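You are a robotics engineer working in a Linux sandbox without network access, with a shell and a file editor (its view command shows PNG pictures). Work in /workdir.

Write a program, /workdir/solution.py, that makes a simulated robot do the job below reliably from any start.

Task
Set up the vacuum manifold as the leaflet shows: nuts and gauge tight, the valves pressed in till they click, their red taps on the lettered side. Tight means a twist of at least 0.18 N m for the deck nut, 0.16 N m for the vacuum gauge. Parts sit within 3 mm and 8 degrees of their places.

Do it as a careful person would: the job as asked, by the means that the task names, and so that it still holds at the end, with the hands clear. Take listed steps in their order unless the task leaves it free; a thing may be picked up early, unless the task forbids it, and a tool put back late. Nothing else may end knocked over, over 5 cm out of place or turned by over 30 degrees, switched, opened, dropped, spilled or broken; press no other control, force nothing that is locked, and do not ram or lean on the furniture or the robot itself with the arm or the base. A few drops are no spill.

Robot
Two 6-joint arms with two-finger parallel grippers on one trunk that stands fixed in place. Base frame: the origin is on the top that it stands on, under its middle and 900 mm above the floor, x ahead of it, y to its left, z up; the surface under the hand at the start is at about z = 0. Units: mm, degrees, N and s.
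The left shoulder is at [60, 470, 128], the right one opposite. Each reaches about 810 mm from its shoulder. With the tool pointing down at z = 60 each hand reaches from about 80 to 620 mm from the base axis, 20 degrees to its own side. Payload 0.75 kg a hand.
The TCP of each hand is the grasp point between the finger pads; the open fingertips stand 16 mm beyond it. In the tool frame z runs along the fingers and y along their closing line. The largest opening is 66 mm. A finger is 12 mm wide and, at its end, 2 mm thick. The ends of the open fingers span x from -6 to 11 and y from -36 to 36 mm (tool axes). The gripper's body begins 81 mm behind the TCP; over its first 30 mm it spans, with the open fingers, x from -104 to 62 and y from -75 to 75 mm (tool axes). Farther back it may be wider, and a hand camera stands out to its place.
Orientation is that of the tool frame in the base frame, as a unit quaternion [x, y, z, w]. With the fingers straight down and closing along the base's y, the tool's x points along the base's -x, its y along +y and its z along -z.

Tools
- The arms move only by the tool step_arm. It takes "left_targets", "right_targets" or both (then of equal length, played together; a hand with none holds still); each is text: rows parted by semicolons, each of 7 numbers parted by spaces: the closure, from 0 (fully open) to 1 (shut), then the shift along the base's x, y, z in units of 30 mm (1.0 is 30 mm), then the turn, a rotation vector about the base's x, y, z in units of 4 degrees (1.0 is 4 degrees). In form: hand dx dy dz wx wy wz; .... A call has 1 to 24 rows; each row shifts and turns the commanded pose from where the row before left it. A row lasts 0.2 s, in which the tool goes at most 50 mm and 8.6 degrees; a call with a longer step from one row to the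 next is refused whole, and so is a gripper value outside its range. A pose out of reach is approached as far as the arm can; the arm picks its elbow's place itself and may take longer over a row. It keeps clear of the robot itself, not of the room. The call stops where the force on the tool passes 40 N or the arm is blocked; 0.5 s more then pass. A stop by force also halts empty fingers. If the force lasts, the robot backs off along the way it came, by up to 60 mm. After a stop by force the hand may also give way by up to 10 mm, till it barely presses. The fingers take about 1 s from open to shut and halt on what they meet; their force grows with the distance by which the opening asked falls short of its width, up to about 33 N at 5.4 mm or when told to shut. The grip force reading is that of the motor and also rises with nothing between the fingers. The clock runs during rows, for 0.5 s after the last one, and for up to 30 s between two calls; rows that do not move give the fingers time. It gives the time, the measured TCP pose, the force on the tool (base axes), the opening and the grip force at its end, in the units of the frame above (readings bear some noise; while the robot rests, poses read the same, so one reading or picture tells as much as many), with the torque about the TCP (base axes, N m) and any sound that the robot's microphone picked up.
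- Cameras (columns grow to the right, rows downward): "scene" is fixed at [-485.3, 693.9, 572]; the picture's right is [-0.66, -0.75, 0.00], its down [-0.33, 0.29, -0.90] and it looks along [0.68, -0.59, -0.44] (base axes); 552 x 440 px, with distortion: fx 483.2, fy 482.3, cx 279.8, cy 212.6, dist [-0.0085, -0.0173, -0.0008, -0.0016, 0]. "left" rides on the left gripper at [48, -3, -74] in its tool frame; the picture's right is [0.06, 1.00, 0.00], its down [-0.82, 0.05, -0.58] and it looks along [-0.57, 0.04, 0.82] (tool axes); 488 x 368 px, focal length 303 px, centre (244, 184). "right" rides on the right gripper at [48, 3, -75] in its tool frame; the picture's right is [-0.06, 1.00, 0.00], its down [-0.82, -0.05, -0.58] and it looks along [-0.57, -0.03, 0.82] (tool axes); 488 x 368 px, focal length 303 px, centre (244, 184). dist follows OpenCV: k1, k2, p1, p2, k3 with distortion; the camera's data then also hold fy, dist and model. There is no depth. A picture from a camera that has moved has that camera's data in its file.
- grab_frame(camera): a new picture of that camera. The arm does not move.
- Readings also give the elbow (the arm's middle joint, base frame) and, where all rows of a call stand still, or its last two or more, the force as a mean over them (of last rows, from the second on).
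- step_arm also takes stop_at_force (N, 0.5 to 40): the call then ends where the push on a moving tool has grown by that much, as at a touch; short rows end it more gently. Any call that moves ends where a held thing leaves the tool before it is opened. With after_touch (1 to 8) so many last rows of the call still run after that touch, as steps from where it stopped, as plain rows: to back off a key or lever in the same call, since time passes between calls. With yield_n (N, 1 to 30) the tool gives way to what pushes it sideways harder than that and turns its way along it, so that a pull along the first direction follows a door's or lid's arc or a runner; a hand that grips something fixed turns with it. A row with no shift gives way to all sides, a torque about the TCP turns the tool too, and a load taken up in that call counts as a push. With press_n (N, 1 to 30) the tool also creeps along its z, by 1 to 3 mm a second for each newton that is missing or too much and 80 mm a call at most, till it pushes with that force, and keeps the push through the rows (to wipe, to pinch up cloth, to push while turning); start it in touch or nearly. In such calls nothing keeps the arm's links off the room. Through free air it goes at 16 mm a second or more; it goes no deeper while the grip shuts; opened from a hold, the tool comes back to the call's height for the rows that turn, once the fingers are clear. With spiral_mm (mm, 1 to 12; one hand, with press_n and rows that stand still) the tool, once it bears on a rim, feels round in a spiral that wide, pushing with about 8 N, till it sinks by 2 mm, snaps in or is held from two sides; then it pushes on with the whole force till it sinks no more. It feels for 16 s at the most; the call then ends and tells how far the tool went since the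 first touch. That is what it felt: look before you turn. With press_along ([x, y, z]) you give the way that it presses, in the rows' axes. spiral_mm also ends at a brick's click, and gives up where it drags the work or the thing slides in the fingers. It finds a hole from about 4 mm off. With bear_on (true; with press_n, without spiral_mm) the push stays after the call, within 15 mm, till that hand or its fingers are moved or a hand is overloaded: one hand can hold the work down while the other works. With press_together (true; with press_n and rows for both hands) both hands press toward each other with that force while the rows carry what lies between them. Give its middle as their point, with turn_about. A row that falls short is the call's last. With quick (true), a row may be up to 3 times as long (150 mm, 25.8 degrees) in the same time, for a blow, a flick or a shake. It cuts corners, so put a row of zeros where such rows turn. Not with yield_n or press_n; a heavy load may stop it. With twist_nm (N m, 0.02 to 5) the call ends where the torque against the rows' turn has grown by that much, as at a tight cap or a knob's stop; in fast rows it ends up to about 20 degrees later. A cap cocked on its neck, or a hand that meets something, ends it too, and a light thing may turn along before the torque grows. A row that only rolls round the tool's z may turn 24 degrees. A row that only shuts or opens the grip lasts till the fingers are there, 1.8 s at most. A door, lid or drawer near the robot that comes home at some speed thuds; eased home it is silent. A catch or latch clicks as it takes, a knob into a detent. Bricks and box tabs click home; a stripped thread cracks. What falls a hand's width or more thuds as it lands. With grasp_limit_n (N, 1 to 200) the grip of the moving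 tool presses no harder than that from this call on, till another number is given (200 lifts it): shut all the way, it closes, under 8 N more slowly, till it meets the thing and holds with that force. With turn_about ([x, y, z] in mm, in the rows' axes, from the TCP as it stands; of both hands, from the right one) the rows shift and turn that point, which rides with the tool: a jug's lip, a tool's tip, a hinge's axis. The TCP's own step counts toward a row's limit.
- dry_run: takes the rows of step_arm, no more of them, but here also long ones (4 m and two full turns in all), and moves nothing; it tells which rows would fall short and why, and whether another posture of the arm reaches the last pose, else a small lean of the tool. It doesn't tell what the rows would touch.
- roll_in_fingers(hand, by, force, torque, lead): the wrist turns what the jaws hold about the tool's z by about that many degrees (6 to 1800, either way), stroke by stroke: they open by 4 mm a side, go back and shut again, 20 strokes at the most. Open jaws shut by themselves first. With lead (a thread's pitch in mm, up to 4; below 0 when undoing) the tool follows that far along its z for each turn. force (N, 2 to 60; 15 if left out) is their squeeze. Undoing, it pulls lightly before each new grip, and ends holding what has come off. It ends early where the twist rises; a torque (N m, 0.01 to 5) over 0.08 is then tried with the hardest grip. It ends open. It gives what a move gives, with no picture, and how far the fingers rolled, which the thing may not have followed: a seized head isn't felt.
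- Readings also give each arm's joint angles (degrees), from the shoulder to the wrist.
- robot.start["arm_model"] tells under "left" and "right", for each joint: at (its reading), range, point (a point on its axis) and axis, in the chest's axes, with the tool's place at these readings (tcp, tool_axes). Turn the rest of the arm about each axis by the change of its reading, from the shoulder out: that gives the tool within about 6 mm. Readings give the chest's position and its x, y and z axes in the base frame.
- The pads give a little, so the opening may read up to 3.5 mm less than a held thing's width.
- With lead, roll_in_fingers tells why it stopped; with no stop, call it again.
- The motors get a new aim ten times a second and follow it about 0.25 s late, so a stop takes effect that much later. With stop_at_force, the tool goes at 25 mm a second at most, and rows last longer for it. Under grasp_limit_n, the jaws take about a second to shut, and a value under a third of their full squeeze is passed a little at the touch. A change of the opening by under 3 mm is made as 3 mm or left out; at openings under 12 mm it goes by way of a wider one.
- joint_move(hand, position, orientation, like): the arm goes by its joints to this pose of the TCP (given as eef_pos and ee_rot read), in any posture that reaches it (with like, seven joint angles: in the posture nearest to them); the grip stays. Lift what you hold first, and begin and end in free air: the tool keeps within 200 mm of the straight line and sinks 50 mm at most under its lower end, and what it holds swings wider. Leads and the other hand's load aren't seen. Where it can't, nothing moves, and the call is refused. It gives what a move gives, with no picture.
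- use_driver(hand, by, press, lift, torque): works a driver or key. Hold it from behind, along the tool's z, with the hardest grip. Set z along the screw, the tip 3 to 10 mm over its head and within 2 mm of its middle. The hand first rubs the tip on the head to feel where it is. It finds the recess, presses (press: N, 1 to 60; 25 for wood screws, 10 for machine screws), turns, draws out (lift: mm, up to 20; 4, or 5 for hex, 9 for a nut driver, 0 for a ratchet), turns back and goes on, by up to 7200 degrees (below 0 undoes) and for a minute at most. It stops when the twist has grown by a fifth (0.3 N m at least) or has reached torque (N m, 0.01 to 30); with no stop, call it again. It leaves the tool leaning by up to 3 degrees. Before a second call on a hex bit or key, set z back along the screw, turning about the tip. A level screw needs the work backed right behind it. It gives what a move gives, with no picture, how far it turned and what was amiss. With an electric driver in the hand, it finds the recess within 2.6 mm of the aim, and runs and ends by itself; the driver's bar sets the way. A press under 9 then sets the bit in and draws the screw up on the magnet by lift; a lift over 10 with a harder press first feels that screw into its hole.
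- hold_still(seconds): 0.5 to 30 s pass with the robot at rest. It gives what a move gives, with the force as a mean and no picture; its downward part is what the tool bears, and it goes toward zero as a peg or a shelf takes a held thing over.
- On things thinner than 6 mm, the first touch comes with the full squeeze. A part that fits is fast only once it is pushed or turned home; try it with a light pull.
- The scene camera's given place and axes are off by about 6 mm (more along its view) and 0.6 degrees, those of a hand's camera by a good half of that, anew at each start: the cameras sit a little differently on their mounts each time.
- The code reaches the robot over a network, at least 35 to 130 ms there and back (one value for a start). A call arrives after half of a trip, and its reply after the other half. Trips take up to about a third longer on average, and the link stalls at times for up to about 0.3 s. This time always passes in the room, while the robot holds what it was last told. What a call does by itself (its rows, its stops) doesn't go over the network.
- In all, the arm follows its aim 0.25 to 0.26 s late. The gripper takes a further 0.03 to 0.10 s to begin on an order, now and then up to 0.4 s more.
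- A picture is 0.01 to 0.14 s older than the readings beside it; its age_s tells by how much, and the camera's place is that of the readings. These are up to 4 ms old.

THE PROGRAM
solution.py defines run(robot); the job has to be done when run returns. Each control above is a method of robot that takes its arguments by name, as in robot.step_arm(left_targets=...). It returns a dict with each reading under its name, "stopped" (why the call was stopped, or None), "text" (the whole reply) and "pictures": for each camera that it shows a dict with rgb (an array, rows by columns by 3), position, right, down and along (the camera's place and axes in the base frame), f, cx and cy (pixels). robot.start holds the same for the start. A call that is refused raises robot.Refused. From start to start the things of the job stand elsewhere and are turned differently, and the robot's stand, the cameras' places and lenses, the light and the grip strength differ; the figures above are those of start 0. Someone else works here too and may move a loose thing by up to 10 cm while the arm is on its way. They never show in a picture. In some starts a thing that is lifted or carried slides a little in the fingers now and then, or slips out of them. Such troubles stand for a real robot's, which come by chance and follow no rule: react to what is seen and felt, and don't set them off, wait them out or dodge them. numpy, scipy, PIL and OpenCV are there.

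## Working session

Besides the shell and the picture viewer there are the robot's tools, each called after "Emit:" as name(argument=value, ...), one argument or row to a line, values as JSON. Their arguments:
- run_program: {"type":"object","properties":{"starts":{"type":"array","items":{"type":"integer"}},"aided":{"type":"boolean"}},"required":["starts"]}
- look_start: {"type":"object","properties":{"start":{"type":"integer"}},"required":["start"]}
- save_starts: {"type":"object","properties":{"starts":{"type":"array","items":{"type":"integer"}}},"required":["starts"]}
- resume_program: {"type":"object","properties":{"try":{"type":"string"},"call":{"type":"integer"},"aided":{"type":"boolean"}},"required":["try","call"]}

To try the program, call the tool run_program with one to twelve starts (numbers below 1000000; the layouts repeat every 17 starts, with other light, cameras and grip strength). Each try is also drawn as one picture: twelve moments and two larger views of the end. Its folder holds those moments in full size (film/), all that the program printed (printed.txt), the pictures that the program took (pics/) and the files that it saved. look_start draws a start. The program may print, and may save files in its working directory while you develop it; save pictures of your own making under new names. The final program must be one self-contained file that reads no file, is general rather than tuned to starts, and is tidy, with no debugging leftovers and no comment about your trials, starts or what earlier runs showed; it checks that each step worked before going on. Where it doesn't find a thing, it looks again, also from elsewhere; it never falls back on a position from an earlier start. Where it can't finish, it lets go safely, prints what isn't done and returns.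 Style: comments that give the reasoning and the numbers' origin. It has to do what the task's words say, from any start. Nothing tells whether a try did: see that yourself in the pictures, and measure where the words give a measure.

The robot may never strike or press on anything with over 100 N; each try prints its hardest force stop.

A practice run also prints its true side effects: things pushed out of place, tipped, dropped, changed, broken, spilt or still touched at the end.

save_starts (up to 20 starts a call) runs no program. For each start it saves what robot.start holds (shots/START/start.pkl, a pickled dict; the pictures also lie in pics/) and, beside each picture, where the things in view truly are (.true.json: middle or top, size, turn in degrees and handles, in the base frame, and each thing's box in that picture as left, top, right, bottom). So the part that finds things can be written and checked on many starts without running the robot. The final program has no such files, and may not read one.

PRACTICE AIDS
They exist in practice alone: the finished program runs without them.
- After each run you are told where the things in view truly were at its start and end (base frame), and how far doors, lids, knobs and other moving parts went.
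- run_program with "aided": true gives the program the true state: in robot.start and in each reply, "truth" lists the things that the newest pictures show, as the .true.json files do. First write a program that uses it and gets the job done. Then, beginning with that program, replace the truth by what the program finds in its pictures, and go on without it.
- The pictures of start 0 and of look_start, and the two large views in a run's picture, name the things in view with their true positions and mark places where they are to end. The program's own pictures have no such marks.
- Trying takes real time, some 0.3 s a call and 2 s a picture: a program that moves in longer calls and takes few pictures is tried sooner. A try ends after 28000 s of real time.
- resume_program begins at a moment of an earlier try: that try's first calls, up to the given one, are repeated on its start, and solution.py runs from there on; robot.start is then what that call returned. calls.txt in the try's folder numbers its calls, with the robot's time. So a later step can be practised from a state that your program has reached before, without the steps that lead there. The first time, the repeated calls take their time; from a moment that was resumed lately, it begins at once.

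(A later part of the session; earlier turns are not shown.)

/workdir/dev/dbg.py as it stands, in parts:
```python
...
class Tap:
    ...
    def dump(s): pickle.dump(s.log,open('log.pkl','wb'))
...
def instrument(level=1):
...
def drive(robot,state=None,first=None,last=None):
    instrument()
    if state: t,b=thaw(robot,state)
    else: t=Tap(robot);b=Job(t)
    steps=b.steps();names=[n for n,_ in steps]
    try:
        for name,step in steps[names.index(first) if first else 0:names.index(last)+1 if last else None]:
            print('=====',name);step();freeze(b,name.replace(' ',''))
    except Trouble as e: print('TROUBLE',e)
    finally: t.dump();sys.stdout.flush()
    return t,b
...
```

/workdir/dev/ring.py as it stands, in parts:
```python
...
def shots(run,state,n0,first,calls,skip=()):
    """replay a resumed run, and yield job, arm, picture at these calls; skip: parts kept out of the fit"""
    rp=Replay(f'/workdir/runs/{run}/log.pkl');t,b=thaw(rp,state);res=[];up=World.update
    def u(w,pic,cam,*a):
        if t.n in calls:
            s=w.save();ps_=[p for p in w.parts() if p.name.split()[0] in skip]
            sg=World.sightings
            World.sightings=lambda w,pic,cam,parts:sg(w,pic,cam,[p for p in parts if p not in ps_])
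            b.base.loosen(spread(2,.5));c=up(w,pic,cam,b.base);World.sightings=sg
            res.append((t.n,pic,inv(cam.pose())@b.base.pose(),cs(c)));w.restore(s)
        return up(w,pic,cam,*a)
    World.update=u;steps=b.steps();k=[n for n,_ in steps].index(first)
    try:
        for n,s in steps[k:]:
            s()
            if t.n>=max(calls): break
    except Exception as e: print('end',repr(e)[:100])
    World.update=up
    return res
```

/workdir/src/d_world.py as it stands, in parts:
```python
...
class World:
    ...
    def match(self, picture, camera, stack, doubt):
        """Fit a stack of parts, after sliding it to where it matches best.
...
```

View /workdir/dev/m.png

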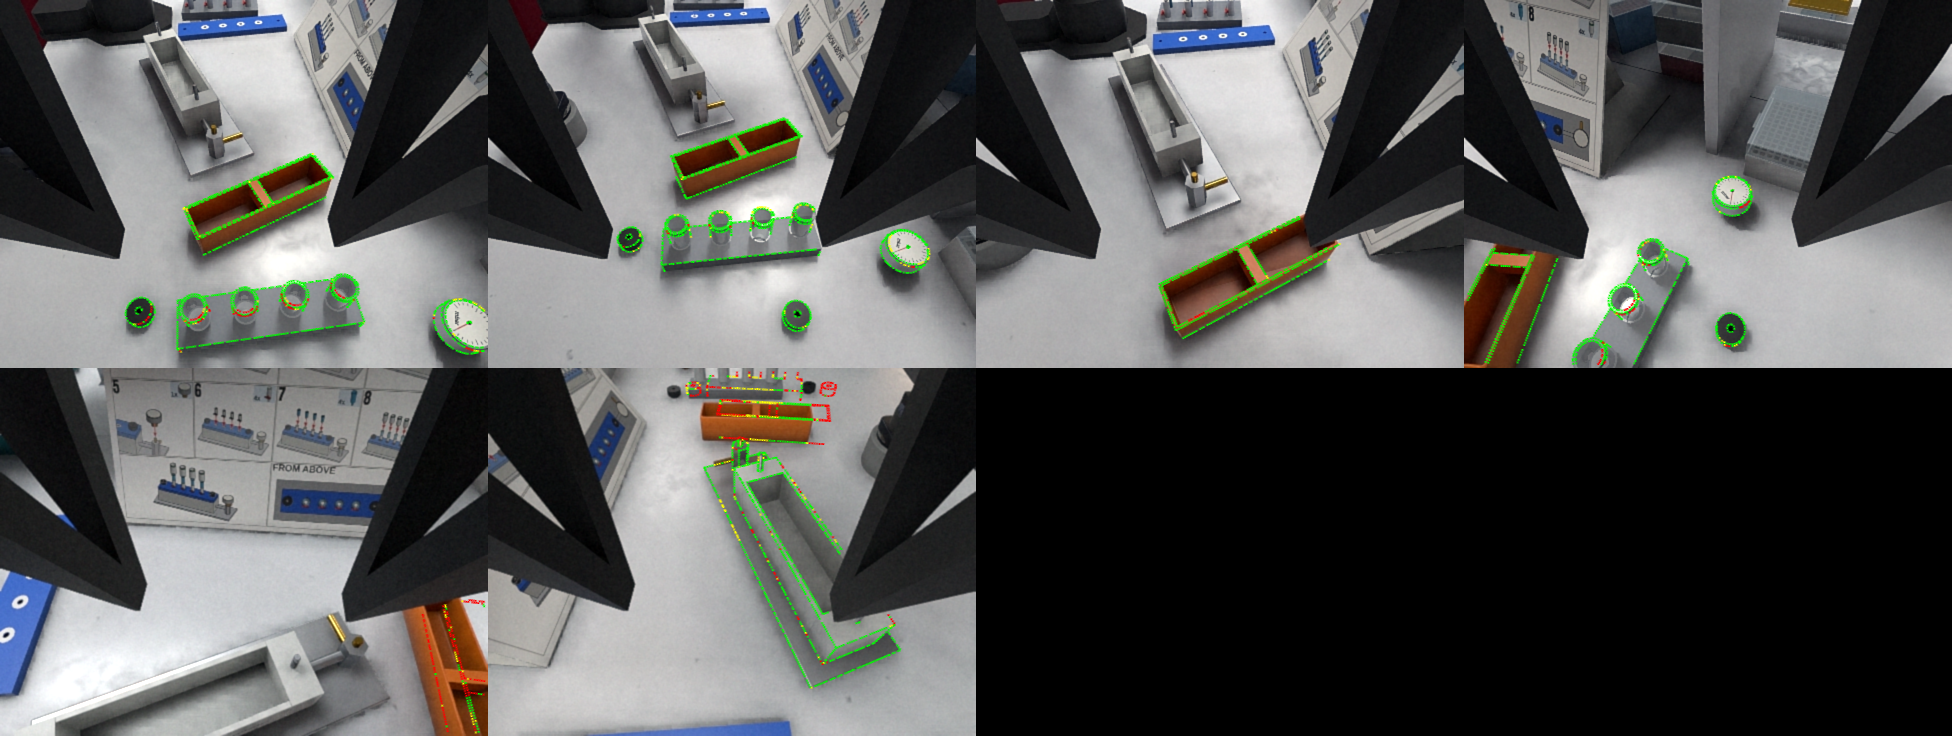

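```bash
cd /workdir && python - <<'E'
p='/workdir/dev/dbg.py';s=open(p).read()
s=s.replace("    instrument()\n    if state:","    instrument();import shutil;shutil.copy('/workdir/dev/core.py','core_used.py')\n    if state:")
s=s.replace("    except Trouble as e: print('TROUBLE',e)\n    finally: t.dump();sys.stdout.flush()","    except Exception as e:\n        import traceback;print('TROUBLE',e);print(''.join(traceback.format_tb(e.__traceback__)[1:]))\n    finally: t.dump();sys.stdout.flush()")
open(p,'w').write(s)
E
cat > solution.py <<'E'
import sys; sys.path.insert(0,'/workdir/dev')
from dbg import *
def run(robot):
    sys.stdout=open('log.txt','w',buffering=1)
    drive(robot)
E
```

```text
(no output)
```

Emit:
run_program(
  starts=[1,2,3,4,5,6],
)

```text
start 1: the program ran to its end; ended at 76 s after 45 calls; force stops 0; side effects: none; picture: runs/035_start1/film.png
truly, at the start (base frame, mm): manifold base middle [246.0, 137.0, 42.0], turned -79.0 degrees; waste trough middle [284.0, -114.0, 22.0], turned 8.0 degrees; manifold deck middle [326.0, 357.0, 6.0], turned 0.0 degrees; spin column middle [267.0, 513.0, 26.0], turned -89.0 degrees; column funnel middle [207.0, -199.0, 34.0], turned -88.0 degrees; spin column middle [312.0, 514.0, 26.0], turned -89.0 degrees; column funnel middle [252.0, -198.0, 34.0], turned -88.0 degrees; spin column middle [357.0, 515.0, 26.0], turned -89.0 degrees; column funnel middle [297.0, -196.0, 34.0], turned -88.0 degrees; spin column middle [402.0, 516.0, 26.0], turned -89.0 degrees; column funnel middle [342.0, -194.0, 34.0], turned -88.0 degrees; deck nut middle [109.0, -212.0, 8.0], turned -77.0 degrees; deck nut middle [133.0, -273.0, 8.0], turned -108.0 degrees; vacuum gauge middle [427.0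, -253.0, 18.0], turned -123.0 degrees; luer valve middle [265.0, 468.0, 29.0], turned -89.0 degrees; luer valve middle [310.0, 469.0, 29.0], turned -89.0 degrees
truly, at the end (base frame, mm): manifold base middle [246.0, 137.0, 42.0], turned -79.0 degrees; waste trough middle [241.0, 164.0, 58.0], turned 101.0 degrees; manifold deck middle [326.0, 357.0, 6.0], turned 0.0 degrees; spin column middle [267.0, 513.0, 26.0], turned -89.0 degrees; column funnel middle [207.0, -199.0, 34.0], turned -88.0 degrees; spin column middle [312.0, 514.0, 26.0], turned -89.0 degrees; column funnel middle [252.0, -198.0, 34.0], turned -88.0 degrees; spin column middle [357.0, 515.0, 26.0], turned -89.0 degrees; column funnel middle [297.0, -196.0, 34.0], turned -88.0 degrees; spin column middle [402.0, 516.0, 26.0], turned -89.0 degrees; column funnel middle [342.0, -194.0, 34.0], turned -88.0 degrees; deck nut middle [109.0, -212.0, 8.0], turned -77.0 degrees; deck nut middle [133.0, -273.0, 8.0], turned -108.0 degrees; vacuum gauge middle [427.0, -253.0, 18.0], turned -123.0 degrees; luer valve middle [265.0, 468.0, 29.0], turned -89.0 degrees; luer valve middle [310.0, 469.0, 29.0], turned -89.0 degrees

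start 2: the program ran to its end; ended at 1407 s after 929 calls; force stops 0; side effects: none; picture: runs/035_start2/film.png
truly, at the start (base frame, mm): manifold base middle [253.0, 141.0, 42.0], turned -97.0 degrees; waste trough middle [230.0, -104.0, 22.0], turned -12.0 degrees; manifold deck middle [299.0, 365.0, 6.0], turned 0.0 degrees; spin column middle [235.0, 533.0, 26.0], turned -102.0 degrees; column funnel middle [123.0, -218.0, 34.0], turned -94.0 degrees; spin column middle [279.0, 524.0, 26.0], turned -102.0 degrees; column funnel middle [168.0, -222.0, 34.0], turned -94.0 degrees; spin column middle [323.0, 515.0, 26.0], turned -102.0 degrees; column funnel middle [212.0, -225.0, 34.0], turned -94.0 degrees; spin column middle [367.0, 506.0, 26.0], turned -102.0 degrees; column funnel middle [257.0, -228.0, 34.0], turned -94.0 degrees; deck nut middle [167.0, -303.0, 8.0], turned -54.0 degrees; deck nut middle [261.0, -320.0, 8.0], turned -56.0 degrees; vacuum gauge middle [381.0, -330.0, 18.0], turned -80.0 degrees; luer valve middle [223.0, 490.0, 29.0], turned -102.0 degrees; luer valve middle [267.0, 481.0, 29.0], turned -102.0 degrees
truly, at the end (base frame, mm): manifold base middle [240.0, 147.0, 42.0], turned -96.0 degrees; manifold deck middle [242.0, 177.0, 66.0], turned 84.0 degrees; spin column middle [363.0, 126.0, 7.0], turned -106.0 degrees; column funnel middle [392.0, 183.0, 11.0], turned 173.0 degrees; spin column middle [240.0, 157.0, 111.0], turned -125.0 degrees; column funnel middle [240.0, 157.0, 145.0], turned -156.0 degrees; spin column middle [244.0, 197.0, 111.0], turned -124.0 degrees; column funnel middle [244.0, 197.0, 145.0], turned -170.0 degrees; spin column middle [248.0, 237.0, 111.0], turned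 174.0 degrees; column funnel middle [248.0, 237.0, 145.0], turned -96.0 degrees; deck nut middle [232.0, 72.0, 80.0], turned 11.0 degrees; deck nut middle [253.0, 281.0, 80.0], turned -88.0 degrees; vacuum gauge middle [225.0, 6.0, 68.0], turned -139.0 degrees; luer valve middle [234.0, 118.0, 83.0], turned -99.0 degrees; luer valve middle [237.0, 158.0, 83.0], turned -96.0 degrees; luer valve middle [241.0, 197.0, 82.0], turned -95.0 degrees

start 3: the program ran to its end; ended at 1338 s after 861 calls; force stops 0; side effects: none; picture: runs/035_start3/film.png
truly, at the start (base frame, mm): manifold base middle [230.0, 111.0, 42.0], turned -107.0 degrees; waste trough middle [315.0, -147.0, 22.0], turned -3.0 degrees; manifold deck middle [256.0, 380.0, 6.0], turned 11.0 degrees; spin column middle [224.0, 522.0, 26.0], turned -87.0 degrees; column funnel middle [241.0, -220.0, 34.0], turned -93.0 degrees; spin column middle [269.0, 524.0, 26.0], turned -87.0 degrees; column funnel middle [286.0, -223.0, 34.0], turned -93.0 degrees; spin column middle [314.0, 527.0, 26.0], turned -87.0 degrees; column funnel middle [331.0, -225.0, 34.0], turned -93.0 degrees; spin column middle [358.0, 529.0, 26.0], turned -87.0 degrees; column funnel middle [375.0, -227.0, 34.0], turned -93.0 degrees; deck nut middle [301.0, -336.0, 8.0], turned -94.0 degrees; deck nut middle [177.0, -299.0, 8.0], turned -100.0 degrees; vacuum gauge middle [446.0, -177.0, 18.0], turned -101.0 degrees; luer valve middle [223.0, 477.0, 29.0], turned -87.0 degrees; luer valve middle [268.0, 479.0, 29.0], turned -87.0 degrees
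truly, at the end (base frame, mm): manifold base middle [227.0, 112.0, 42.0], turned -108.0 degrees; manifold deck middle [235.0, 141.0, 66.0], turned -108.0 degrees; spin column middle [217.0, 82.0, 112.0], turned -128.0 degrees; column funnel middle [217.0, 75.0, 145.0], turned -145.0 degrees; spin column middle [255.0, 146.0, 79.0], turned 172.0 degrees; column funnel middle [231.0, 143.0, 87.0], turned -138.0 degrees; spin column middle [240.0, 164.0, 113.0], turned -122.0 degrees; column funnel middle [86.0, 17.0, 11.0], turned -21.0 degrees; spin column middle [254.0, 198.0, 111.0], turned -108.0 degrees; column funnel middle [197.0, -118.0, 34.0], turned -89.0 degrees; deck nut middle [268.0, 241.0, 80.0], turned 4.0 degrees; deck nut middle [203.0, 41.0, 80.0], turned -44.0 degrees; vacuum gauge middle [183.0, -23.0, 68.0], turned 149.0 degrees; luer valve middle [214.0, 85.0, 83.0], turned -109.0 degrees; luer valve middle [226.0, 123.0, 83.0], turned -110.0 degrees; luer valve middle [238.0, 163.0, 85.0], turned -112.0 degrees

start 4: the program ran to its end; ended at 1343 s after 911 calls; force stops 1, the hardest at 40 N; side effects: vm funnel2 is still touched; picture: runs/035_start4/film.png
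truly, at the start (base frame, mm): manifold base middle [228.0, 164.0, 42.0], turned -80.0 degrees; waste trough middle [173.0, -115.0, 22.0], turned 12.0 degrees; manifold deck middle [297.0, 392.0, 6.0], turned 0.0 degrees; spin column middle [245.0, 527.0, 26.0], turned -95.0 degrees; column funnel middle [323.0, -210.0, 34.0], turned -89.0 degrees; spin column middle [289.0, 523.0, 26.0], turned -95.0 degrees; column funnel middle [368.0, -210.0, 34.0], turned -89.0 degrees; spin column middle [334.0, 519.0, 26.0], turned -95.0 degrees; column funnel middle [413.0, -209.0, 34.0], turned -89.0 degrees; spin column middle [379.0, 515.0, 26.0], turned -95.0 degrees; column funnel middle [458.0, -209.0, 34.0], turned -89.0 degrees; deck nut middle [122.0, -223.0, 8.0], turned -117.0 degrees; deck nut middle [152.0, -322.0, 8.0], turned -98.0 degrees; vacuum gauge middle [218.0, -213.0, 18.0], turned -54.0 degrees; luer valve middle [238.0, 483.0, 29.0], turned -95.0 degrees; luer valve middle [282.0, 479.0, 29.0], turned -95.0 degrees
truly, at the end (base frame, mm): manifold base middle [215.0, 164.0, 42.0], turned -82.0 degrees; manifold deck middle [212.0, 194.0, 66.0], turned -82.0 degrees; spin column middle [219.0, 134.0, 111.0], turned -100.0 degrees; column funnel middle [219.0, 134.0, 145.0], turned -123.0 degrees; spin column middle [214.0, 175.0, 111.0], turned -100.0 degrees; column funnel middle [213.0, 175.0, 145.0], turned -145.0 degrees; spin column middle [209.0, 213.0, 111.0], turned -105.0 degrees; column funnel middle [297.0, 379.0, 204.0], turned -62.0 degrees; spin column middle [204.0, 253.0, 111.0], turned -173.0 degrees; column funnel middle [262.0, -70.0, 34.0], turned -89.0 degrees; deck nut middle [197.0, 297.0, 80.0], turned -124.0 degrees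; deck nut middle [225.0, 89.0, 80.0], turned -17.0 degrees; vacuum gauge middle [234.0, 23.0, 68.0], turned -34.0 degrees; luer valve middle [216.0, 134.0, 83.0], turned -82.0 degrees; luer valve middle [211.0, 174.0, 82.0], turned -83.0 degrees; luer valve middle [206.0, 213.0, 83.0], turned -82.0 degrees

start 5: the program ran to its end; ended at 1232 s after 854 calls; force stops 0; side effects: none; picture: runs/035_start5/film.png
truly, at the start (base frame, mm): manifold base middle [195.0, 142.0, 42.0], turned -73.0 degrees; waste trough middle [283.0, -97.0, 22.0], turned 20.0 degrees; manifold deck middle [298.0, 389.0, 6.0], turned -1.0 degrees; spin column middle [216.0, 521.0, 26.0], turned -97.0 degrees; column funnel middle [203.0, -223.0, 34.0], turned -90.0 degrees; spin column middle [261.0, 516.0, 26.0], turned -97.0 degrees; column funnel middle [248.0, -223.0, 34.0], turned -90.0 degrees; spin column middle [306.0, 511.0, 26.0], turned -97.0 degrees; column funnel middle [293.0, -224.0, 34.0], turned -90.0 degrees; spin column middle [350.0, 506.0, 26.0], turned -97.0 degrees; column funnel middle [338.0, -224.0, 34.0], turned -90.0 degrees; deck nut middle [317.0, -311.0, 8.0], turned -75.0 degrees; vacuum gauge middle [447.0, -263.0, 18.0], turned -121.0 degrees; luer valve middle [208.0, 477.0, 29.0], turned -97.0 degrees; luer valve middle [253.0, 472.0, 29.0], turned -97.0 degrees; luer valve middle [297.0, 466.0, 29.0], turned -97.0 degrees
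truly, at the end (base frame, mm): manifold base middle [192.0, 144.0, 42.0], turned -74.0 degrees; manifold deck middle [184.0, 173.0, 66.0], turned -74.0 degrees; spin column middle [200.0, 116.0, 111.0], turned -90.0 degrees; column funnel middle [200.0, 116.0, 145.0], turned -104.0 degrees; column funnel middle [189.0, 154.0, 145.0], turned -135.0 degrees; column funnel middle [178.0, 193.0, 145.0], turned -149.0 degrees; spin column middle [168.0, 230.0, 111.0], turned -90.0 degrees; column funnel middle [168.0, 230.0, 145.0], turned -108.0 degrees; deck nut middle [154.0, 274.0, 80.0], turned -133.0 degrees; deck nut middle [213.0, 72.0, 80.0], turned -138.0 degrees; vacuum gauge middle [231.0, 8.0, 68.0], turned 112.0 degrees; luer valve middle [198.0, 115.0, 82.0], turned -73.0 degrees; luer valve middle [187.0, 153.0, 82.0], turned -74.0 degrees; luer valve middle [175.0, 192.0, 82.0], turned -73.0 degrees; luer valve middle [164.0, 230.0, 82.0], turned -74.0 degrees; wide parts block middle [283.0, 491.0, 9.0], turned -96.0 degrees

start 6: the program ran to its end; ended at 876 s after 581 calls; force stops 1, the hardest at 42 N; side effects: none; picture: runs/035_start6/film.png
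truly, at the start (base frame, mm): manifold base middle [190.0, 148.0, 42.0], turned -70.0 degrees; waste trough middle [210.0, -85.0, 22.0], turned -4.0 degrees; manifold deck middle [323.0, 382.0, 6.0], turned 3.0 degrees; spin column middle [190.0, 514.0, 26.0], turned -84.0 degrees; column funnel middle [174.0, -218.0, 34.0], turned -94.0 degrees; spin column middle [235.0, 518.0, 26.0], turned -84.0 degrees; column funnel middle [218.0, -221.0, 34.0], turned -94.0 degrees; spin column middle [280.0, 523.0, 26.0], turned -84.0 degrees; column funnel middle [263.0, -223.0, 34.0], turned -94.0 degrees; spin column middle [324.0, 528.0, 26.0], turned -84.0 degrees; column funnel middle [308.0, -226.0, 34.0], turned -94.0 degrees; deck nut middle [99.0, -221.0, 8.0], turned -76.0 degrees; deck nut middle [360.0, -215.0, 8.0], turned -90.0 degrees; vacuum gauge middle [348.0, -334.0, 18.0], turned -81.0 degrees; luer valve middle [281.0, 478.0, 29.0], turned -84.0 degrees; luer valve middle [326.0, 482.0, 29.0], turned -84.0 degrees
truly, at the end (base frame, mm): manifold base middle [184.0, 150.0, 42.0], turned -72.0 degrees; manifold deck middle [174.0, 177.0, 66.0], turned -72.0 degrees; column funnel middle [174.0, -218.0, 34.0], turned -94.0 degrees; column funnel middle [218.0, -221.0, 34.0], turned -94.0 degrees; spin column middle [324.0, 528.0, 26.0], turned -84.0 degrees; column funnel middle [308.0, -226.0, 34.0], turned -94.0 degrees; deck nut middle [142.0, 278.0, 80.0], turned -33.0 degrees; deck nut middle [207.0, 78.0, 80.0], turned 27.0 degrees; vacuum gauge middle [227.0, 15.0, 68.0], turned -164.0 degrees; luer valve middle [192.0, 468.0, 29.0], turned -84.0 degrees; wide parts block middle [260.0, 498.0, 9.0], turned -84.0 degrees; narrow parts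 block middle [241.0, -222.0, 9.0], turned -94.0 degrees; leaflet middle [514.0, 80.0, 133.0], turned -95.0 degrees; tip box lid middle [641.0, 500.0, 118.0], turned to -0.0 degrees (shut 0.0, open 110.0); tip box middle [640.0, 500.0, 82.0], turned 95.0 degrees; tip box lid middle [641.0, 500.0, 56.0], turned to -0.0 degrees (shut 0.0, open 110.0)
truly, parts that move: tip box lid turns from 0 (shut) to 110 (open) degrees: -0 at the start, -0 to -0 on the way, -0 at the end; tip box lid turns from 0 (shut) to 110 (open) degrees: -0 at the start, -0 to -0 on the way, -0 at the end
```

```bash
cd /workdir; for d in runs/035*; do echo $d; grep -A0 "TROUBLE" $d/log.txt | cut -c1-200; grep "=====" $d/log.txt | tail -1; done
```

```text
runs/035_start1
TROUBLE the waste trough does not sit right
===== trough
runs/035_start2
===== tidying up
runs/035_start3
TROUBLE the funnel 3 does not sit right
===== funnel 3
runs/035_start4
TROUBLE cannot find the manifold base
===== funnel 3
runs/035_start5
===== tidying up
runs/035_start6
TROUBLE the right arm: stopped in row 8 (right hand): the force on the tool passed its limit at 42 N (the readings are from after the stop); the commanded pose is now the measured one
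===== gauge
```

```bash
cd /workdir && cut -c1-200 runs/035_start1/log.txt | tail -32; echo; sed -n '/===== gauge/,$p' runs/035_start6/log.txt | cut -c1-200 | tail -50
```

```text
7 t17 l find deck (323.8 352.6 0.0 yaw 0.6 tilt 0.0)
7 t17 l find valve rack NO
9 t26 l look deck:337/337 base:156/163
9 t26 l find valve rack (329.4 492.0 0.0 yaw 1.1 tilt 0.0)
== state survey call 9
===== trough
12 t34 l look 
12 t34 l find waste trough NO
15 t38 l look gauge:105/112
15 t38 l find waste trough (279.0 -114.8 0.0 yaw 7.2 tilt 0.0)
18 t42 l look trough:463/495 frack:83/84 f2:42/60 f3:75/100 f4:54/70 n2:39/55
20 t44 l look trough:360/410 frack:88/88 f2:23/44 f3:93/132 f4:40/57
25 t50 l approach miss [ 0.38  0.33  1.68  0.01 -0.01  0.07]
26 t52 l stop_a=12 tips [ 278.45 -118.81   36.65] F [ 0.5 -2.   3. ] Tz -0.05 j6 16 w 36.1  
28 t54 l PICKED waste trough w 11.2 heading -83 lean 21
30 t55 l hold waste trough:231/271 in tool [19.33  0.03 50.07] tilt 21.0 w 11.2
32 t61 l hold waste trough:246/270 in tool [19.33  0.07 49.97] tilt 20.8 w 11.2
33 t61 l look trough:254/270 base:32/36
35 t63 l hold waste trough:249/271 in tool [19.3   0.12 49.99] tilt 20.8 w 11.2
40 t69 l approach miss [ 0.38  0.47  0.16 -0.17 -0.24  0.06]
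41 t72 l stop_a=6 tips [241.93 167.18  86.82] F [-0.8  3.8 -0.9] Tz -0.06 j6 -95 w 11.8 row 8: F  
42 t73 l stop_a=6 tips [241.58 167.42  86.64] F [ 0.2  2.2 -0.5] Tz -0.1 j6 -95 w 11.8 row 5: F  
42 t73 l lower -> height 35.0 miss [-0.01  0.92]
45 t76 l look deck:235/238 vrack:26/26 v4:27/34
45 t76 l NOT SEATED waste trough:8/259 [0. 0. 0. 0. 0. 0.] base (241.5 135.0 -0.1 yaw -79.1 tilt 0.0)
TROUBLE the waste trough does not sit right
  File "/workdir/dev/core.py", line 1459, in <lambda>
    ("trough", lambda: self.lay(self.trough, at(BODY_X, 0, 14), 46, 90, (0, 0))),
                       ~~~~~~~~^^^^^^^^^^^^^^^^^^^^^^^^^^^^^^^^^^^^^^^^^^^^^^^^
  File "/workdir/dev/core.py", line 1405, in lay
    raise Trouble(f"the {part.name} does not sit right")


511 t760 r look frack:44/45
511 t760 r find manifold base NO
515 t770 r look base:392/445 deck:447/461 gauge:91/157 n1:52/64 n2:73/90
515 t770 r find manifold base (188.8 151.8 0.0 yaw -71.3 tilt 0.0)
518 t778 r look base:77/87 deck:67/71 gauge:217/237 n2:59/104 frack:48/48 f1:72/97
523 t784 r approach miss [-0.49  0.46  2.42  0.35  0.1   0.22]
526 t790 r twist_=0.12 tips [230.8   12.5   67.68] F [-4.6 -9.6 -1.2] Tz 0.04 j6 159 w 42.9  
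529 t794 r look frack:42/42 f1:2/7
529 t794 r find manifold base NO
533 t804 r look base:388/427 deck:465/480 gauge:77/153 n1:54/63 n2:68/88
533 t804 r find manifold base (186.7 150.7 0.0 yaw -72.1 tilt 0.0)
536 t813 r look base:74/82 deck:59/64 gauge:211/234 n2:48/90 frack:50/50 f1:76/106
541 t818 r approach miss [-0.69 -1.7  -0.82 -0.07  0.18  0.36]
547 t826 r approach miss [ 1.07  0.98  5.33  0.91 -0.29  0.08]
553 t833 r approach miss [ 0.17  0.19  0.22  0.17 -0.12 -0.07]
556 t839 r twist_=0.12 tips [230.75  13.55  65.6 ] F [ -4.  -11.1   0.5] Tz 0.03 j6 160 w 42.9  
559 t844 r look base:91/98 deck:61/63 gauge:226/247 n2:31/64 frack:44/45
561 t849 r twist_=0.12 tips [230.08  13.13  62.59] F [-2.5 -7.6 -0.4] Tz 0.03 j6 159 w 42.6  
564 t854 r look base:89/99 deck:63/63 gauge:227/246 n2:35/66 frack:39/40
569 t859 r approach miss [ 0.36 -0.15 -0.03  0.02  0.26  0.06]
575 t867 r approach miss [ 0.57  0.12  1.83  0.58 -0.25 -0.02]
TROUBLE the right arm: stopped in row 8 (right hand): the force on the tool passed its limit at 42 N (the readings are from after the stop); the commanded pose is now the measured one
  File "/workdir/dev/core.py", line 1464, in <lambda>
    steps.append(("gauge", lambda: self.fasten(self.right, self.gauge, at(POST_X, 0, POST_TOP), 5.5, 180, (45, 0), 16)))
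                                   ~~~~~~~~~~~^^^^^^^^^^^^^^^^^^^^^^^^^^^^^^^^^^^^^^^^^^^^^^^^^^^^^^^^^^^^^^^^^^^^^^^^
  File "/workdir/dev/core.py", line 1411, in fasten
    self.screw(arm, part, seat, tips)
    ~~~~~~~~~~^^^^^^^^^^^^^^^^^^^^^^^
  File "/workdir/dev/core.py", line 1378, in screw
    regrip(-160, 18)
    ~~~~~~^^^^^^^^^^
  File "/workdir/dev/core.py", line 1371, in regrip
    arm.approach(grip())
    ~~~~~~~~~~~~^^^^^^^^
  File "/workdir/dev/dbg.py", line 78, in g
    r=f(self,*a,**k)
  File "/workdir/dev/core.py", line 928, in approach
    self.glide(aim @ inv(at(*point)))
    ~~~~~~~~~~^^^^^^^^^^^^^^^^^^^^^^^
  File "/workdir/dev/core.py", line 910, in glide
    return self.play(self.line([target], step), **options)
           ~~~~~~~~~^^^^^^^^^^^^^^^^^^^^^^^^^^^^^^^^^^^^^^
  File "/workdir/dev/core.py", line 875, in play
    return self.send(steps, **options)
           ~~~~~~~~~^^^^^^^^^^^^^^^^^^
  File "/workdir/dev/dbg.py", line 78, in g
    r=f(self,*a,**k)
  File "/workdir/dev/core.py", line 862, in send
    raise Trouble(f"the {self.side} arm: {stopped}")
```

```bash
cd /workdir && python - <<'E'
p='/workdir/dev/dbg.py';s=open(p).read()
s=s.replace("print(''.join(traceback.format_tb(e.__traceback__)[1:]))","print(' > '.join('%s:%d'%(f.name,f.lineno) for f in traceback.extract_tb(e.__traceback__) if f.name not in('g','drive')))")
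open(p,'w').write(s)
E
cat > dev/v.py <<'E'
# v.py cols scale run/name ... : montage of overlays
import sys,cv2,numpy as np,glob
cols=int(sys.argv[1]);sc=float(sys.argv[2]);ims=[];run=None
for a in sys.argv[3:]:
    if 'start' in a: run=a;continue
    if a[0]=='p': f=glob.glob(f'/workdir/runs/{run}/pics/{int(a[1:]):03d}_*.png')[0];im=cv2.resize(cv2.imread(f)[::-1,::-1],None,fx=2,fy=2,interpolation=cv2.INTER_CUBIC)
    else:
        n=int(a.rstrip('hfs'));im=cv2.imread(f'/workdir/runs/{run}/o{n:04d}{a[len(str(n)):]}.jpg')
    im=cv2.resize(im,None,fx=sc,fy=sc,interpolation=cv2.INTER_AREA);cv2.putText(im,run[-8:]+' '+a,(5,18),0,.6,(0,255,255),2);ims.append(im)
while len(ims)%cols: ims.append(ims[0]*0)
cv2.imwrite('/workdir/dev/m.png',np.vstack([np.hstack(ims[i:i+cols]) for i in range(0,len(ims),cols)]))
E
python dev/v.py 3 .55 035_start1 12 33 35h 45 035_start6 529 564
```

```text
(no output)
```

View /workdir/dev/m.png

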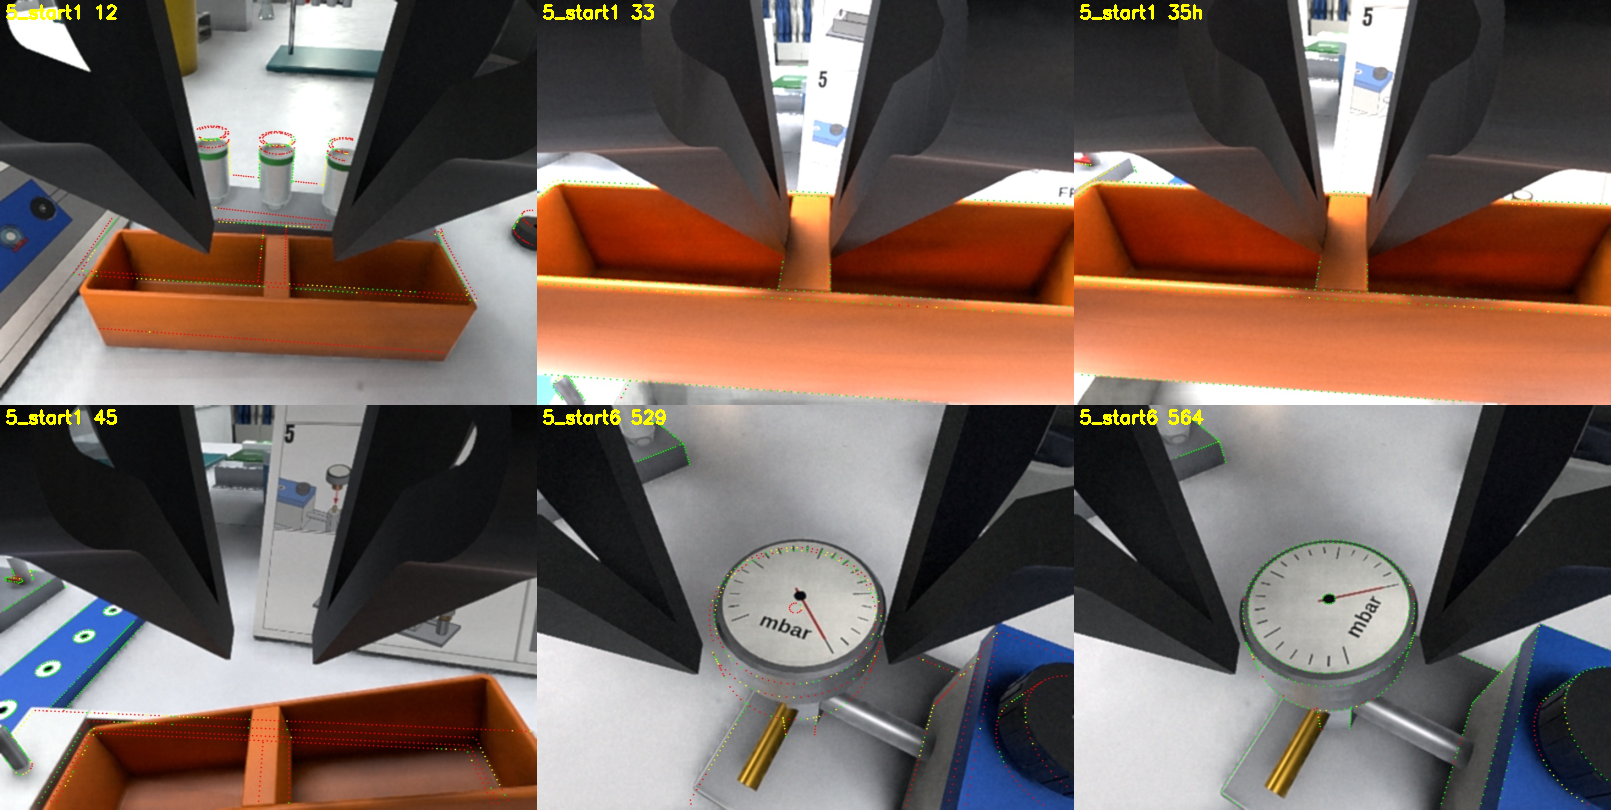

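```bash
cd /workdir && cat > dev/sum.py <<'E'
import sys,re,glob
for d in sorted(glob.glob('/workdir/runs/'+sys.argv[1]+'*')):
    out=[];name=None;t=t0=0;c={}
    def flush():
        if name: out.append('%s %ds%s'%(name,t-t0,''.join(' %s%d'%kv for kv in c.items())))
    for l in open(d+'/log.txt'):
        m=re.match(r'\d+ t(\d+)',l)
        if m: t=int(m[1])
        if l.startswith('====='): flush();name=l[6:].strip().replace('funnel ','f').replace('valve ','v').replace('column ','c').replace('nut ','n');t0=t;c={}
        for k,pat in (('L',' lower -> '),('NF',' NO\n'),('NS','NOT SEATED'),('T','twist_'),('!','TROUBLE')):
            if pat in l: c[k]=c.get(k,0)+1
    flush();print(d.split('/')[-1],'| '.join(out).replace(' L1|','|'))
E
python dev/sum.py 035; sed -n '/===== column 1/,/===== column 2/p;/===== funnel 1/,/===== funnel 2/p' runs/035_start2/log.txt | cut -c1-190; grep "SEATED funnel\|look.*f1" runs/035_start2/log.txt | tail -12 | cut -c1-190
```

```text
035_start1 survey 26s NF5| trough 50s NF1 L1 NS1 !1
035_start2 survey 32s NF10| trough 54s NF1| deck 44s| n1 230s L2 T8| n2 245s L3 T8| gauge 145s L1 T6| v1 63s L1 NS1| v2 42s| v3 43s| v4 41s| c1 50s| c2 43s| c3 44s| c4 43s| f1 85s L2| f2 43s| f3 46s| f4 77s| tidying up 33s L1
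035_start3 survey 34s NF9| trough 83s L2| deck 41s| n1 187s L2 T8| n2 264s NF1 L2 T10| gauge 178s L2 T6| v1 65s L1 NS1| v2 44s| v3 43s| v4 43s| c1 44s| c2 45s| c3 49s| c4 44s| f1 81s L2| f2 46s| f3 47s L1 NS1 !1
035_start4 survey 28s NF7| trough 51s NF1| deck 48s| n1 200s L2 T8| n2 226s L2 T8| gauge 184s L2 T6 NF1| v1 63s L1 NS1| v2 48s| v3 62s| v4 41s| c1 53s| c2 49s| c3 43s| c4 41s| f1 89s L2| f2 42s| f3 75s NF8 !1
035_start5 survey 28s NF7| trough 51s NF1| deck 37s| n1 187s L2 T8| n2 221s L2 T9| gauge 115s L1 T6| v1 61s L1 NS1| v2 41s| v3 41s| v4 46s| c1 41s| c2 42s| c3 42s| c4 42s| f1 77s L2| f2 41s| f3 42s| f4 42s| tidying up 31s L1
035_start6 survey 32s NF6| trough 72s NF1| deck 43s| n1 240s L2 T9| n2 250s L2 T8| gauge 230s NF9 L2 T4 !1
===== column 1
605 t945 l look vrack:165/171 c1:94/106 c2:73/85
607 t946 l look vrack:139/149 c1:105/127 c2:54/60
612 t953 l approach miss [-0.15  0.28  0.09  0.09 -0.26 -0.01]
613 t954 l stop_a=12 tips [238.67 536.8   27.6 ] F [ 0.1 -0.4  5.5] Tz -0.03 j6 4 w 31.7  
615 t956 l PICKED column 1 w 11.6 heading 18 lean 0
617 t958 l hold column 1:48/70 in tool [ 2.32  0.01 36.94] tilt 0.3 w 11.6
619 t963 l hold column 1:41/72 in tool [ 2.13  0.02 37.36] tilt 0.4 w 11.4
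620 t963 l look base:166/190 deck:335/374 gauge:142/166 n2:70/114 v1:119/127 v2:109/128 v3:108/134 v4:108/135 c1:40/71
622 t965 l hold column 1:43/71 in tool [ 2.01  0.03 37.75] tilt 0.5 w 11.4
627 t972 l approach miss [-0.36  0.65 -1.28  0.01 -0.06  0.16]
632 t978 l approach miss [ 0.04  0.17  1.13 -0.01 -0.04  0.01]
633 t981 l stop_a=6 tips [237.99 119.94 112.62] F [-1.9  5.8 -4.2] Tz 0.01 j6 -56 w 11.4 row 9: F  
633 t981 l lower -> height -1.7 miss [-0.06 -0.08]
634 t983 l press_=3 tips [237.9  119.9  112.41] F [ 1.4 -2.3  6.1] Tz 0.01 j6 -56 w 11.4  
635 t985 l press_=1 tips [237.9  120.01 112.42] F [ 1.1 -1.5  7.1] Tz -0.01 j6 -56 w 11.4  
638 t989 l look base:217/267 deck:304/394 gauge:137/163 n2:85/120 v1:62/76 v2:116/132 v3:109/137 v4:51/72
638 t989 l SEATED column 1:105/128 [ 0.19 -0.1  -1.35  1.1  -0.14 -0.01] base (239.8 149.7 -0.1 yaw -95.9 tilt 0.1)
== state column1 call 638
===== column 2
===== funnel 1
735 t1127 r look frack:128/144 f2:152/170 f3:144/159 f4:105/138
737 t1129 r look frack:110/135 f2:160/172 f3:173/195 f4:114/180
742 t1136 r approach miss [ 0.26  0.42  0.66  0.18 -0.15 -0.16]
743 t1137 r stop_a=12 tips [ 192.03 -222.59    3.07] F [-1.5 -0.8  2.7] Tz -0.04 j6 63 w 62.1  
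745 t1139 r PICKED funnel rack w 44.5 heading -4 lean 1
745 t1139 r set down at (190.0 -80.0 0.0 yaw 0.0 tilt 0.0)
747 t1142 r hold funnel rack:79/92 in tool [ 2.57  0.05 19.69] tilt 0.3 w 44.5
749 t1146 r hold funnel rack:81/93 in tool [ 2.52  0.08 19.7 ] tilt 0.4 w 44.5
750 t1148 r stop_a=6 tips [194.11 -76.71   4.  ] F [ 0.3  0.3 -2.2] Tz 0.0 j6 69 w 44.5 row 6: F  
750 t1148 r lower -> height 1.3 miss [1.59 3.38]
753 t1151 r look frack:114/133 f2:151/166 f3:162/189 f4:136/171 base:29/32
757 t1162 l look frack:71/97 f1:132/142 f2:54/74 base:121/172 gauge:36/55
759 t1164 l look frack:75/99 f1:167/183 f2:51/62 base:43/79
764 t1171 l approach miss [ 0.16  0.96 -1.69  0.18 -0.17 -0.1 ]
765 t1172 l stop_a=12 tips [125.14 -77.39  40.93] F [-0.2  5.8  1.6] Tz 0.07 j6 -45 w 34.8  
767 t1174 l PICKED funnel 1 w 21.4 heading -45 lean 15
769 t1176 l hold funnel 1:108/118 in tool [10.59  0.36 51.2 ] tilt 14.1 w 21.4
771 t1179 l hold funnel 1:111/116 in tool [10.22  0.18 51.33] tilt 13.8 w 21.4
772 t1179 l look base:102/125 deck:63/63 n2:56/90 c1:56/82 f1:111/116
774 t1181 l hold funnel 1:105/116 in tool [10.34  0.12 51.3 ] tilt 13.9 w 21.4
779 t1188 l approach miss [-0.52 -0.72  0.78 -0.33 -0.08  0.15]
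784 t1194 l approach miss [-0.11 -0.14  0.49  0.19  0.04  0.11]
785 t1196 l stop_a=6 tips [234.73 116.53 150.97] F [-1.1  2.5  0.3] Tz 0.03 j6 41 w 21.4 row 9: F  
785 t1196 l lower -> height -0.4 miss [-0.27 -1.19]
786 t1199 l press_=3 tips [234.64 116.41 150.87] F [ 0.7 -0.4  3.8] Tz 0.05 j6 41 w 21.4  
787 t1201 l press_=1 tips [234.64 116.41 150.87] F [ 2.2 -1.4  5.6] Tz 0.03 j6 41 w 21.4  
790 t1204 l look base:113/123 deck:80/86 gauge:121/149 v1:38/53 c1:28/40 frack:42/42 f2:46/65 f3:58/79 f4:59/77
790 t1204 l SEATED funnel 1:168/179 [0.15 0.17 0.09 0.37 0.64 0.  ] base (239.4 149.4 -0.1 yaw -95.8 tilt 0.2)
== state funnel1 call 790
===== funnel 2
432 t708 r look base:77/108 deck:32/40 gauge:218/241 n2:14/22 frack:67/70 f1:5/6 f2:10/11
757 t1162 l look frack:71/97 f1:132/142 f2:54/74 base:121/172 gauge:36/55
759 t1164 l look frack:75/99 f1:167/183 f2:51/62 base:43/79
772 t1179 l look base:102/125 deck:63/63 n2:56/90 c1:56/82 f1:111/116
790 t1204 l SEATED funnel 1:168/179 [0.15 0.17 0.09 0.37 0.64 0.  ] base (239.4 149.4 -0.1 yaw -95.8 tilt 0.2)
821 t1247 l look base:118/140 deck:99/121 gauge:59/67 v2:44/66 c2:28/41 f1:30/150 frack:62/63 f3:50/68 f4:50/66
821 t1247 l SEATED funnel 2:176/182 [ 0.2   0.5   0.29  0.13  0.08 -0.  ] base (239.5 149.3 0.1 yaw -95.9 tilt 0.1)
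852 t1293 l look base:145/145 deck:134/141 gauge:22/28 v3:49/63 c3:26/38 f1:20/120 f2:145/157 frack:57/57 f4:51/58
852 t1293 l SEATED funnel 3:173/183 [-0.24  0.11  0.62  0.27  0.61 -0.01] base (239.2 149.4 0.2 yaw -95.8 tilt 0.1)
883 t1338 l look base:96/96 deck:97/111 v3:55/60 v4:20/26 c3:21/58 c4:62/96 f1:7/34 f3:2/9 f4:115/123
906 t1370 l look base:165/171 deck:178/183 gauge:11/23 v4:58/72 c4:27/44 f1:8/102 f2:98/129 f3:142/149 frack:68/68
906 t1370 l SEATED funnel 4:164/177 [-0.29 -0.17  0.81  0.48  0.08 -0.08] base (239.7 149.3 0.3 yaw -95.7 tilt 0.1)
```

```bash
cd /workdir && sed -n '/===== funnel 2/,/===== funnel 3/p' runs/035_start2/log.txt | cut -c1-190; sed -n '/===== funnel 4/,/===== tid/p' runs/035_start2/log.txt | cut -c1-190;  python dev/v.py 3 .55 035_start2 790s 793 803 805h 821s 883
```

```text
===== funnel 2
793 t1210 l look frack:62/93 f2:131/143 f3:107/119 f4:50/71 base:154/216 gauge:114/140
795 t1212 l look frack:43/73 f2:174/184 f3:83/100 f4:35/48 base:95/141 gauge:15/34
800 t1218 l approach miss [-0.19  0.88 -2.04  0.23 -0.01  0.27]
801 t1220 l stop_a=12 tips [169.96 -80.06  41.81] F [ 0.5 -4.9  4.1] Tz 0.02 j6 -57 w 34.4  
803 t1222 l PICKED funnel 2 w 21.8 heading -29 lean 15
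805 t1223 l hold funnel 2:117/126 in tool [11.35  0.65 51.32] tilt 15.0 w 21.8
807 t1225 l hold funnel 2:112/124 in tool [11.13  0.77 51.57] tilt 14.9 w 21.8
808 t1225 l look frack:50/75 f3:90/105 f4:65/94 base:33/48 deck:26/27 gauge:70/119 f2:112/125
810 t1229 l hold funnel 2:109/124 in tool [10.69  0.64 51.83] tilt 14.7 w 21.8
815 t1236 l approach miss [-0.57 -0.1   0.28 -0.06  0.   -0.11]
816 t1239 l stop_a=6 tips [238.5  158.13 152.17] F [-3.5  3.9 -2.8] Tz 0.04 j6 46 w 21.7 row 10: F  
816 t1239 l lower -> height -0.3 miss [-0.34 -0.02]
817 t1241 l press_=3 tips [239.06 157.22 152.1 ] F [ 1.2 -0.7  5. ] Tz 0.0 j6 46 w 21.7  
818 t1243 l press_=1 tips [239.05 157.32 152.  ] F [ 2.6 -1.5  8.4] Tz -0.03 j6 46 w 21.7  
821 t1247 l look base:118/140 deck:99/121 gauge:59/67 v2:44/66 c2:28/41 f1:30/150 frack:62/63 f3:50/68 f4:50/66
821 t1247 l SEATED funnel 2:176/182 [ 0.2   0.5   0.29  0.13  0.08 -0.  ] base (239.5 149.3 0.1 yaw -95.9 tilt 0.1)
== state funnel2 call 821
===== funnel 3
===== funnel 4
855 t1300 l look frack:173/177 f4:135/149 gauge:34/34
857 t1301 l look frack:143/145 f4:176/184
862 t1309 l approach miss [ 1.09 -3.84 16.81 -2.32 -0.6   0.23]
863 t1311 l stop_a=12 tips [258.56 -84.81  64.72] F [-2.2  4.2 -1.4] Tz 0.02 j6 25 w 34.2 row 9: F  
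869 t1320 l look frack:177/183 f4:136/143
871 t1322 l look frack:101/101 f4:165/180
876 t1328 l approach miss [-0.24 -0.18  1.68 -0.45 -0.22  0.11]
877 t1330 l stop_a=12 tips [255.26 -80.99  38.18] F [-1.   0.2 -1. ] Tz 0.03 j6 26 w 35.0 row 4: F  
878 t1331 l PICKED funnel 4 w 20.9 heading -91 lean 14
880 t1333 l hold funnel 4:103/123 in tool [ 5.75  1.35 51.19] tilt 13.0 w 20.9
882 t1338 l hold funnel 4:117/124 in tool [ 5.45  0.89 51.16] tilt 12.7 w 20.9
883 t1338 l look base:96/96 deck:97/111 v3:55/60 v4:20/26 c3:21/58 c4:62/96 f1:7/34 f3:2/9 f4:115/123
885 t1340 l hold funnel 4:113/125 in tool [ 5.94  0.9  51.2 ] tilt 13.2 w 20.9
890 t1348 l approach miss [-0.78 -1.15  0.74 -0.11 -0.09 -0.25]
895 t1353 l approach miss [-0.35 -0.67  0.14 -0.02 -0.09  0.16]
900 t1359 l approach miss [ 0.45  0.38 -0.64 -0.31 -0.16  0.14]
901 t1362 l stop_a=6 tips [247.31 239.99 150.01] F [-1.8  1.9 -2.2] Tz 0.04 j6 58 w 20.9 row 9: F  
901 t1362 l lower -> height -0.2 miss [-1.08 -0.71]
902 t1364 l press_=3 tips [248.26 239.07 149.84] F [ 1.5 -0.2  6.5] Tz 0.01 j6 58 w 20.9  
903 t1366 l press_=1 tips [248.26 239.17 149.84] F [ 3.6 -3.2  9.1] Tz -0.05 j6 58 w 20.9  
906 t1370 l look base:165/171 deck:178/183 gauge:11/23 v4:58/72 c4:27/44 f1:8/102 f2:98/129 f3:142/149 frack:68/68
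906 t1370 l SEATED funnel 4:164/177 [-0.29 -0.17  0.81  0.48  0.08 -0.08] base (239.7 149.3 0.3 yaw -95.7 tilt 0.1)
== state funnel4 call 906
===== tidying up[ WARN:0@0.028] global loadsave.cpp:275 findDecoder imread_('/workdir/runs/035_start2/o0803.jpg'): can't open/read file: check file path/integrity
Traceback (most recent call last):
  File "/workdir/dev/v.py", line 9, in <module>
    im=cv2.resize(im,None,fx=sc,fy=sc,interpolation=cv2.INTER_AREA);cv2.putText(im,run[-8:]+' '+a,(5,18),0,.6,(0,255,255),2);ims.append(im)
cv2.error: OpenCV(4.12.0) /io/opencv/modules/imgproc/src/resize.cpp:4208: error: (-215:Assertion failed) !ssize.empty() in function 'resize'
```

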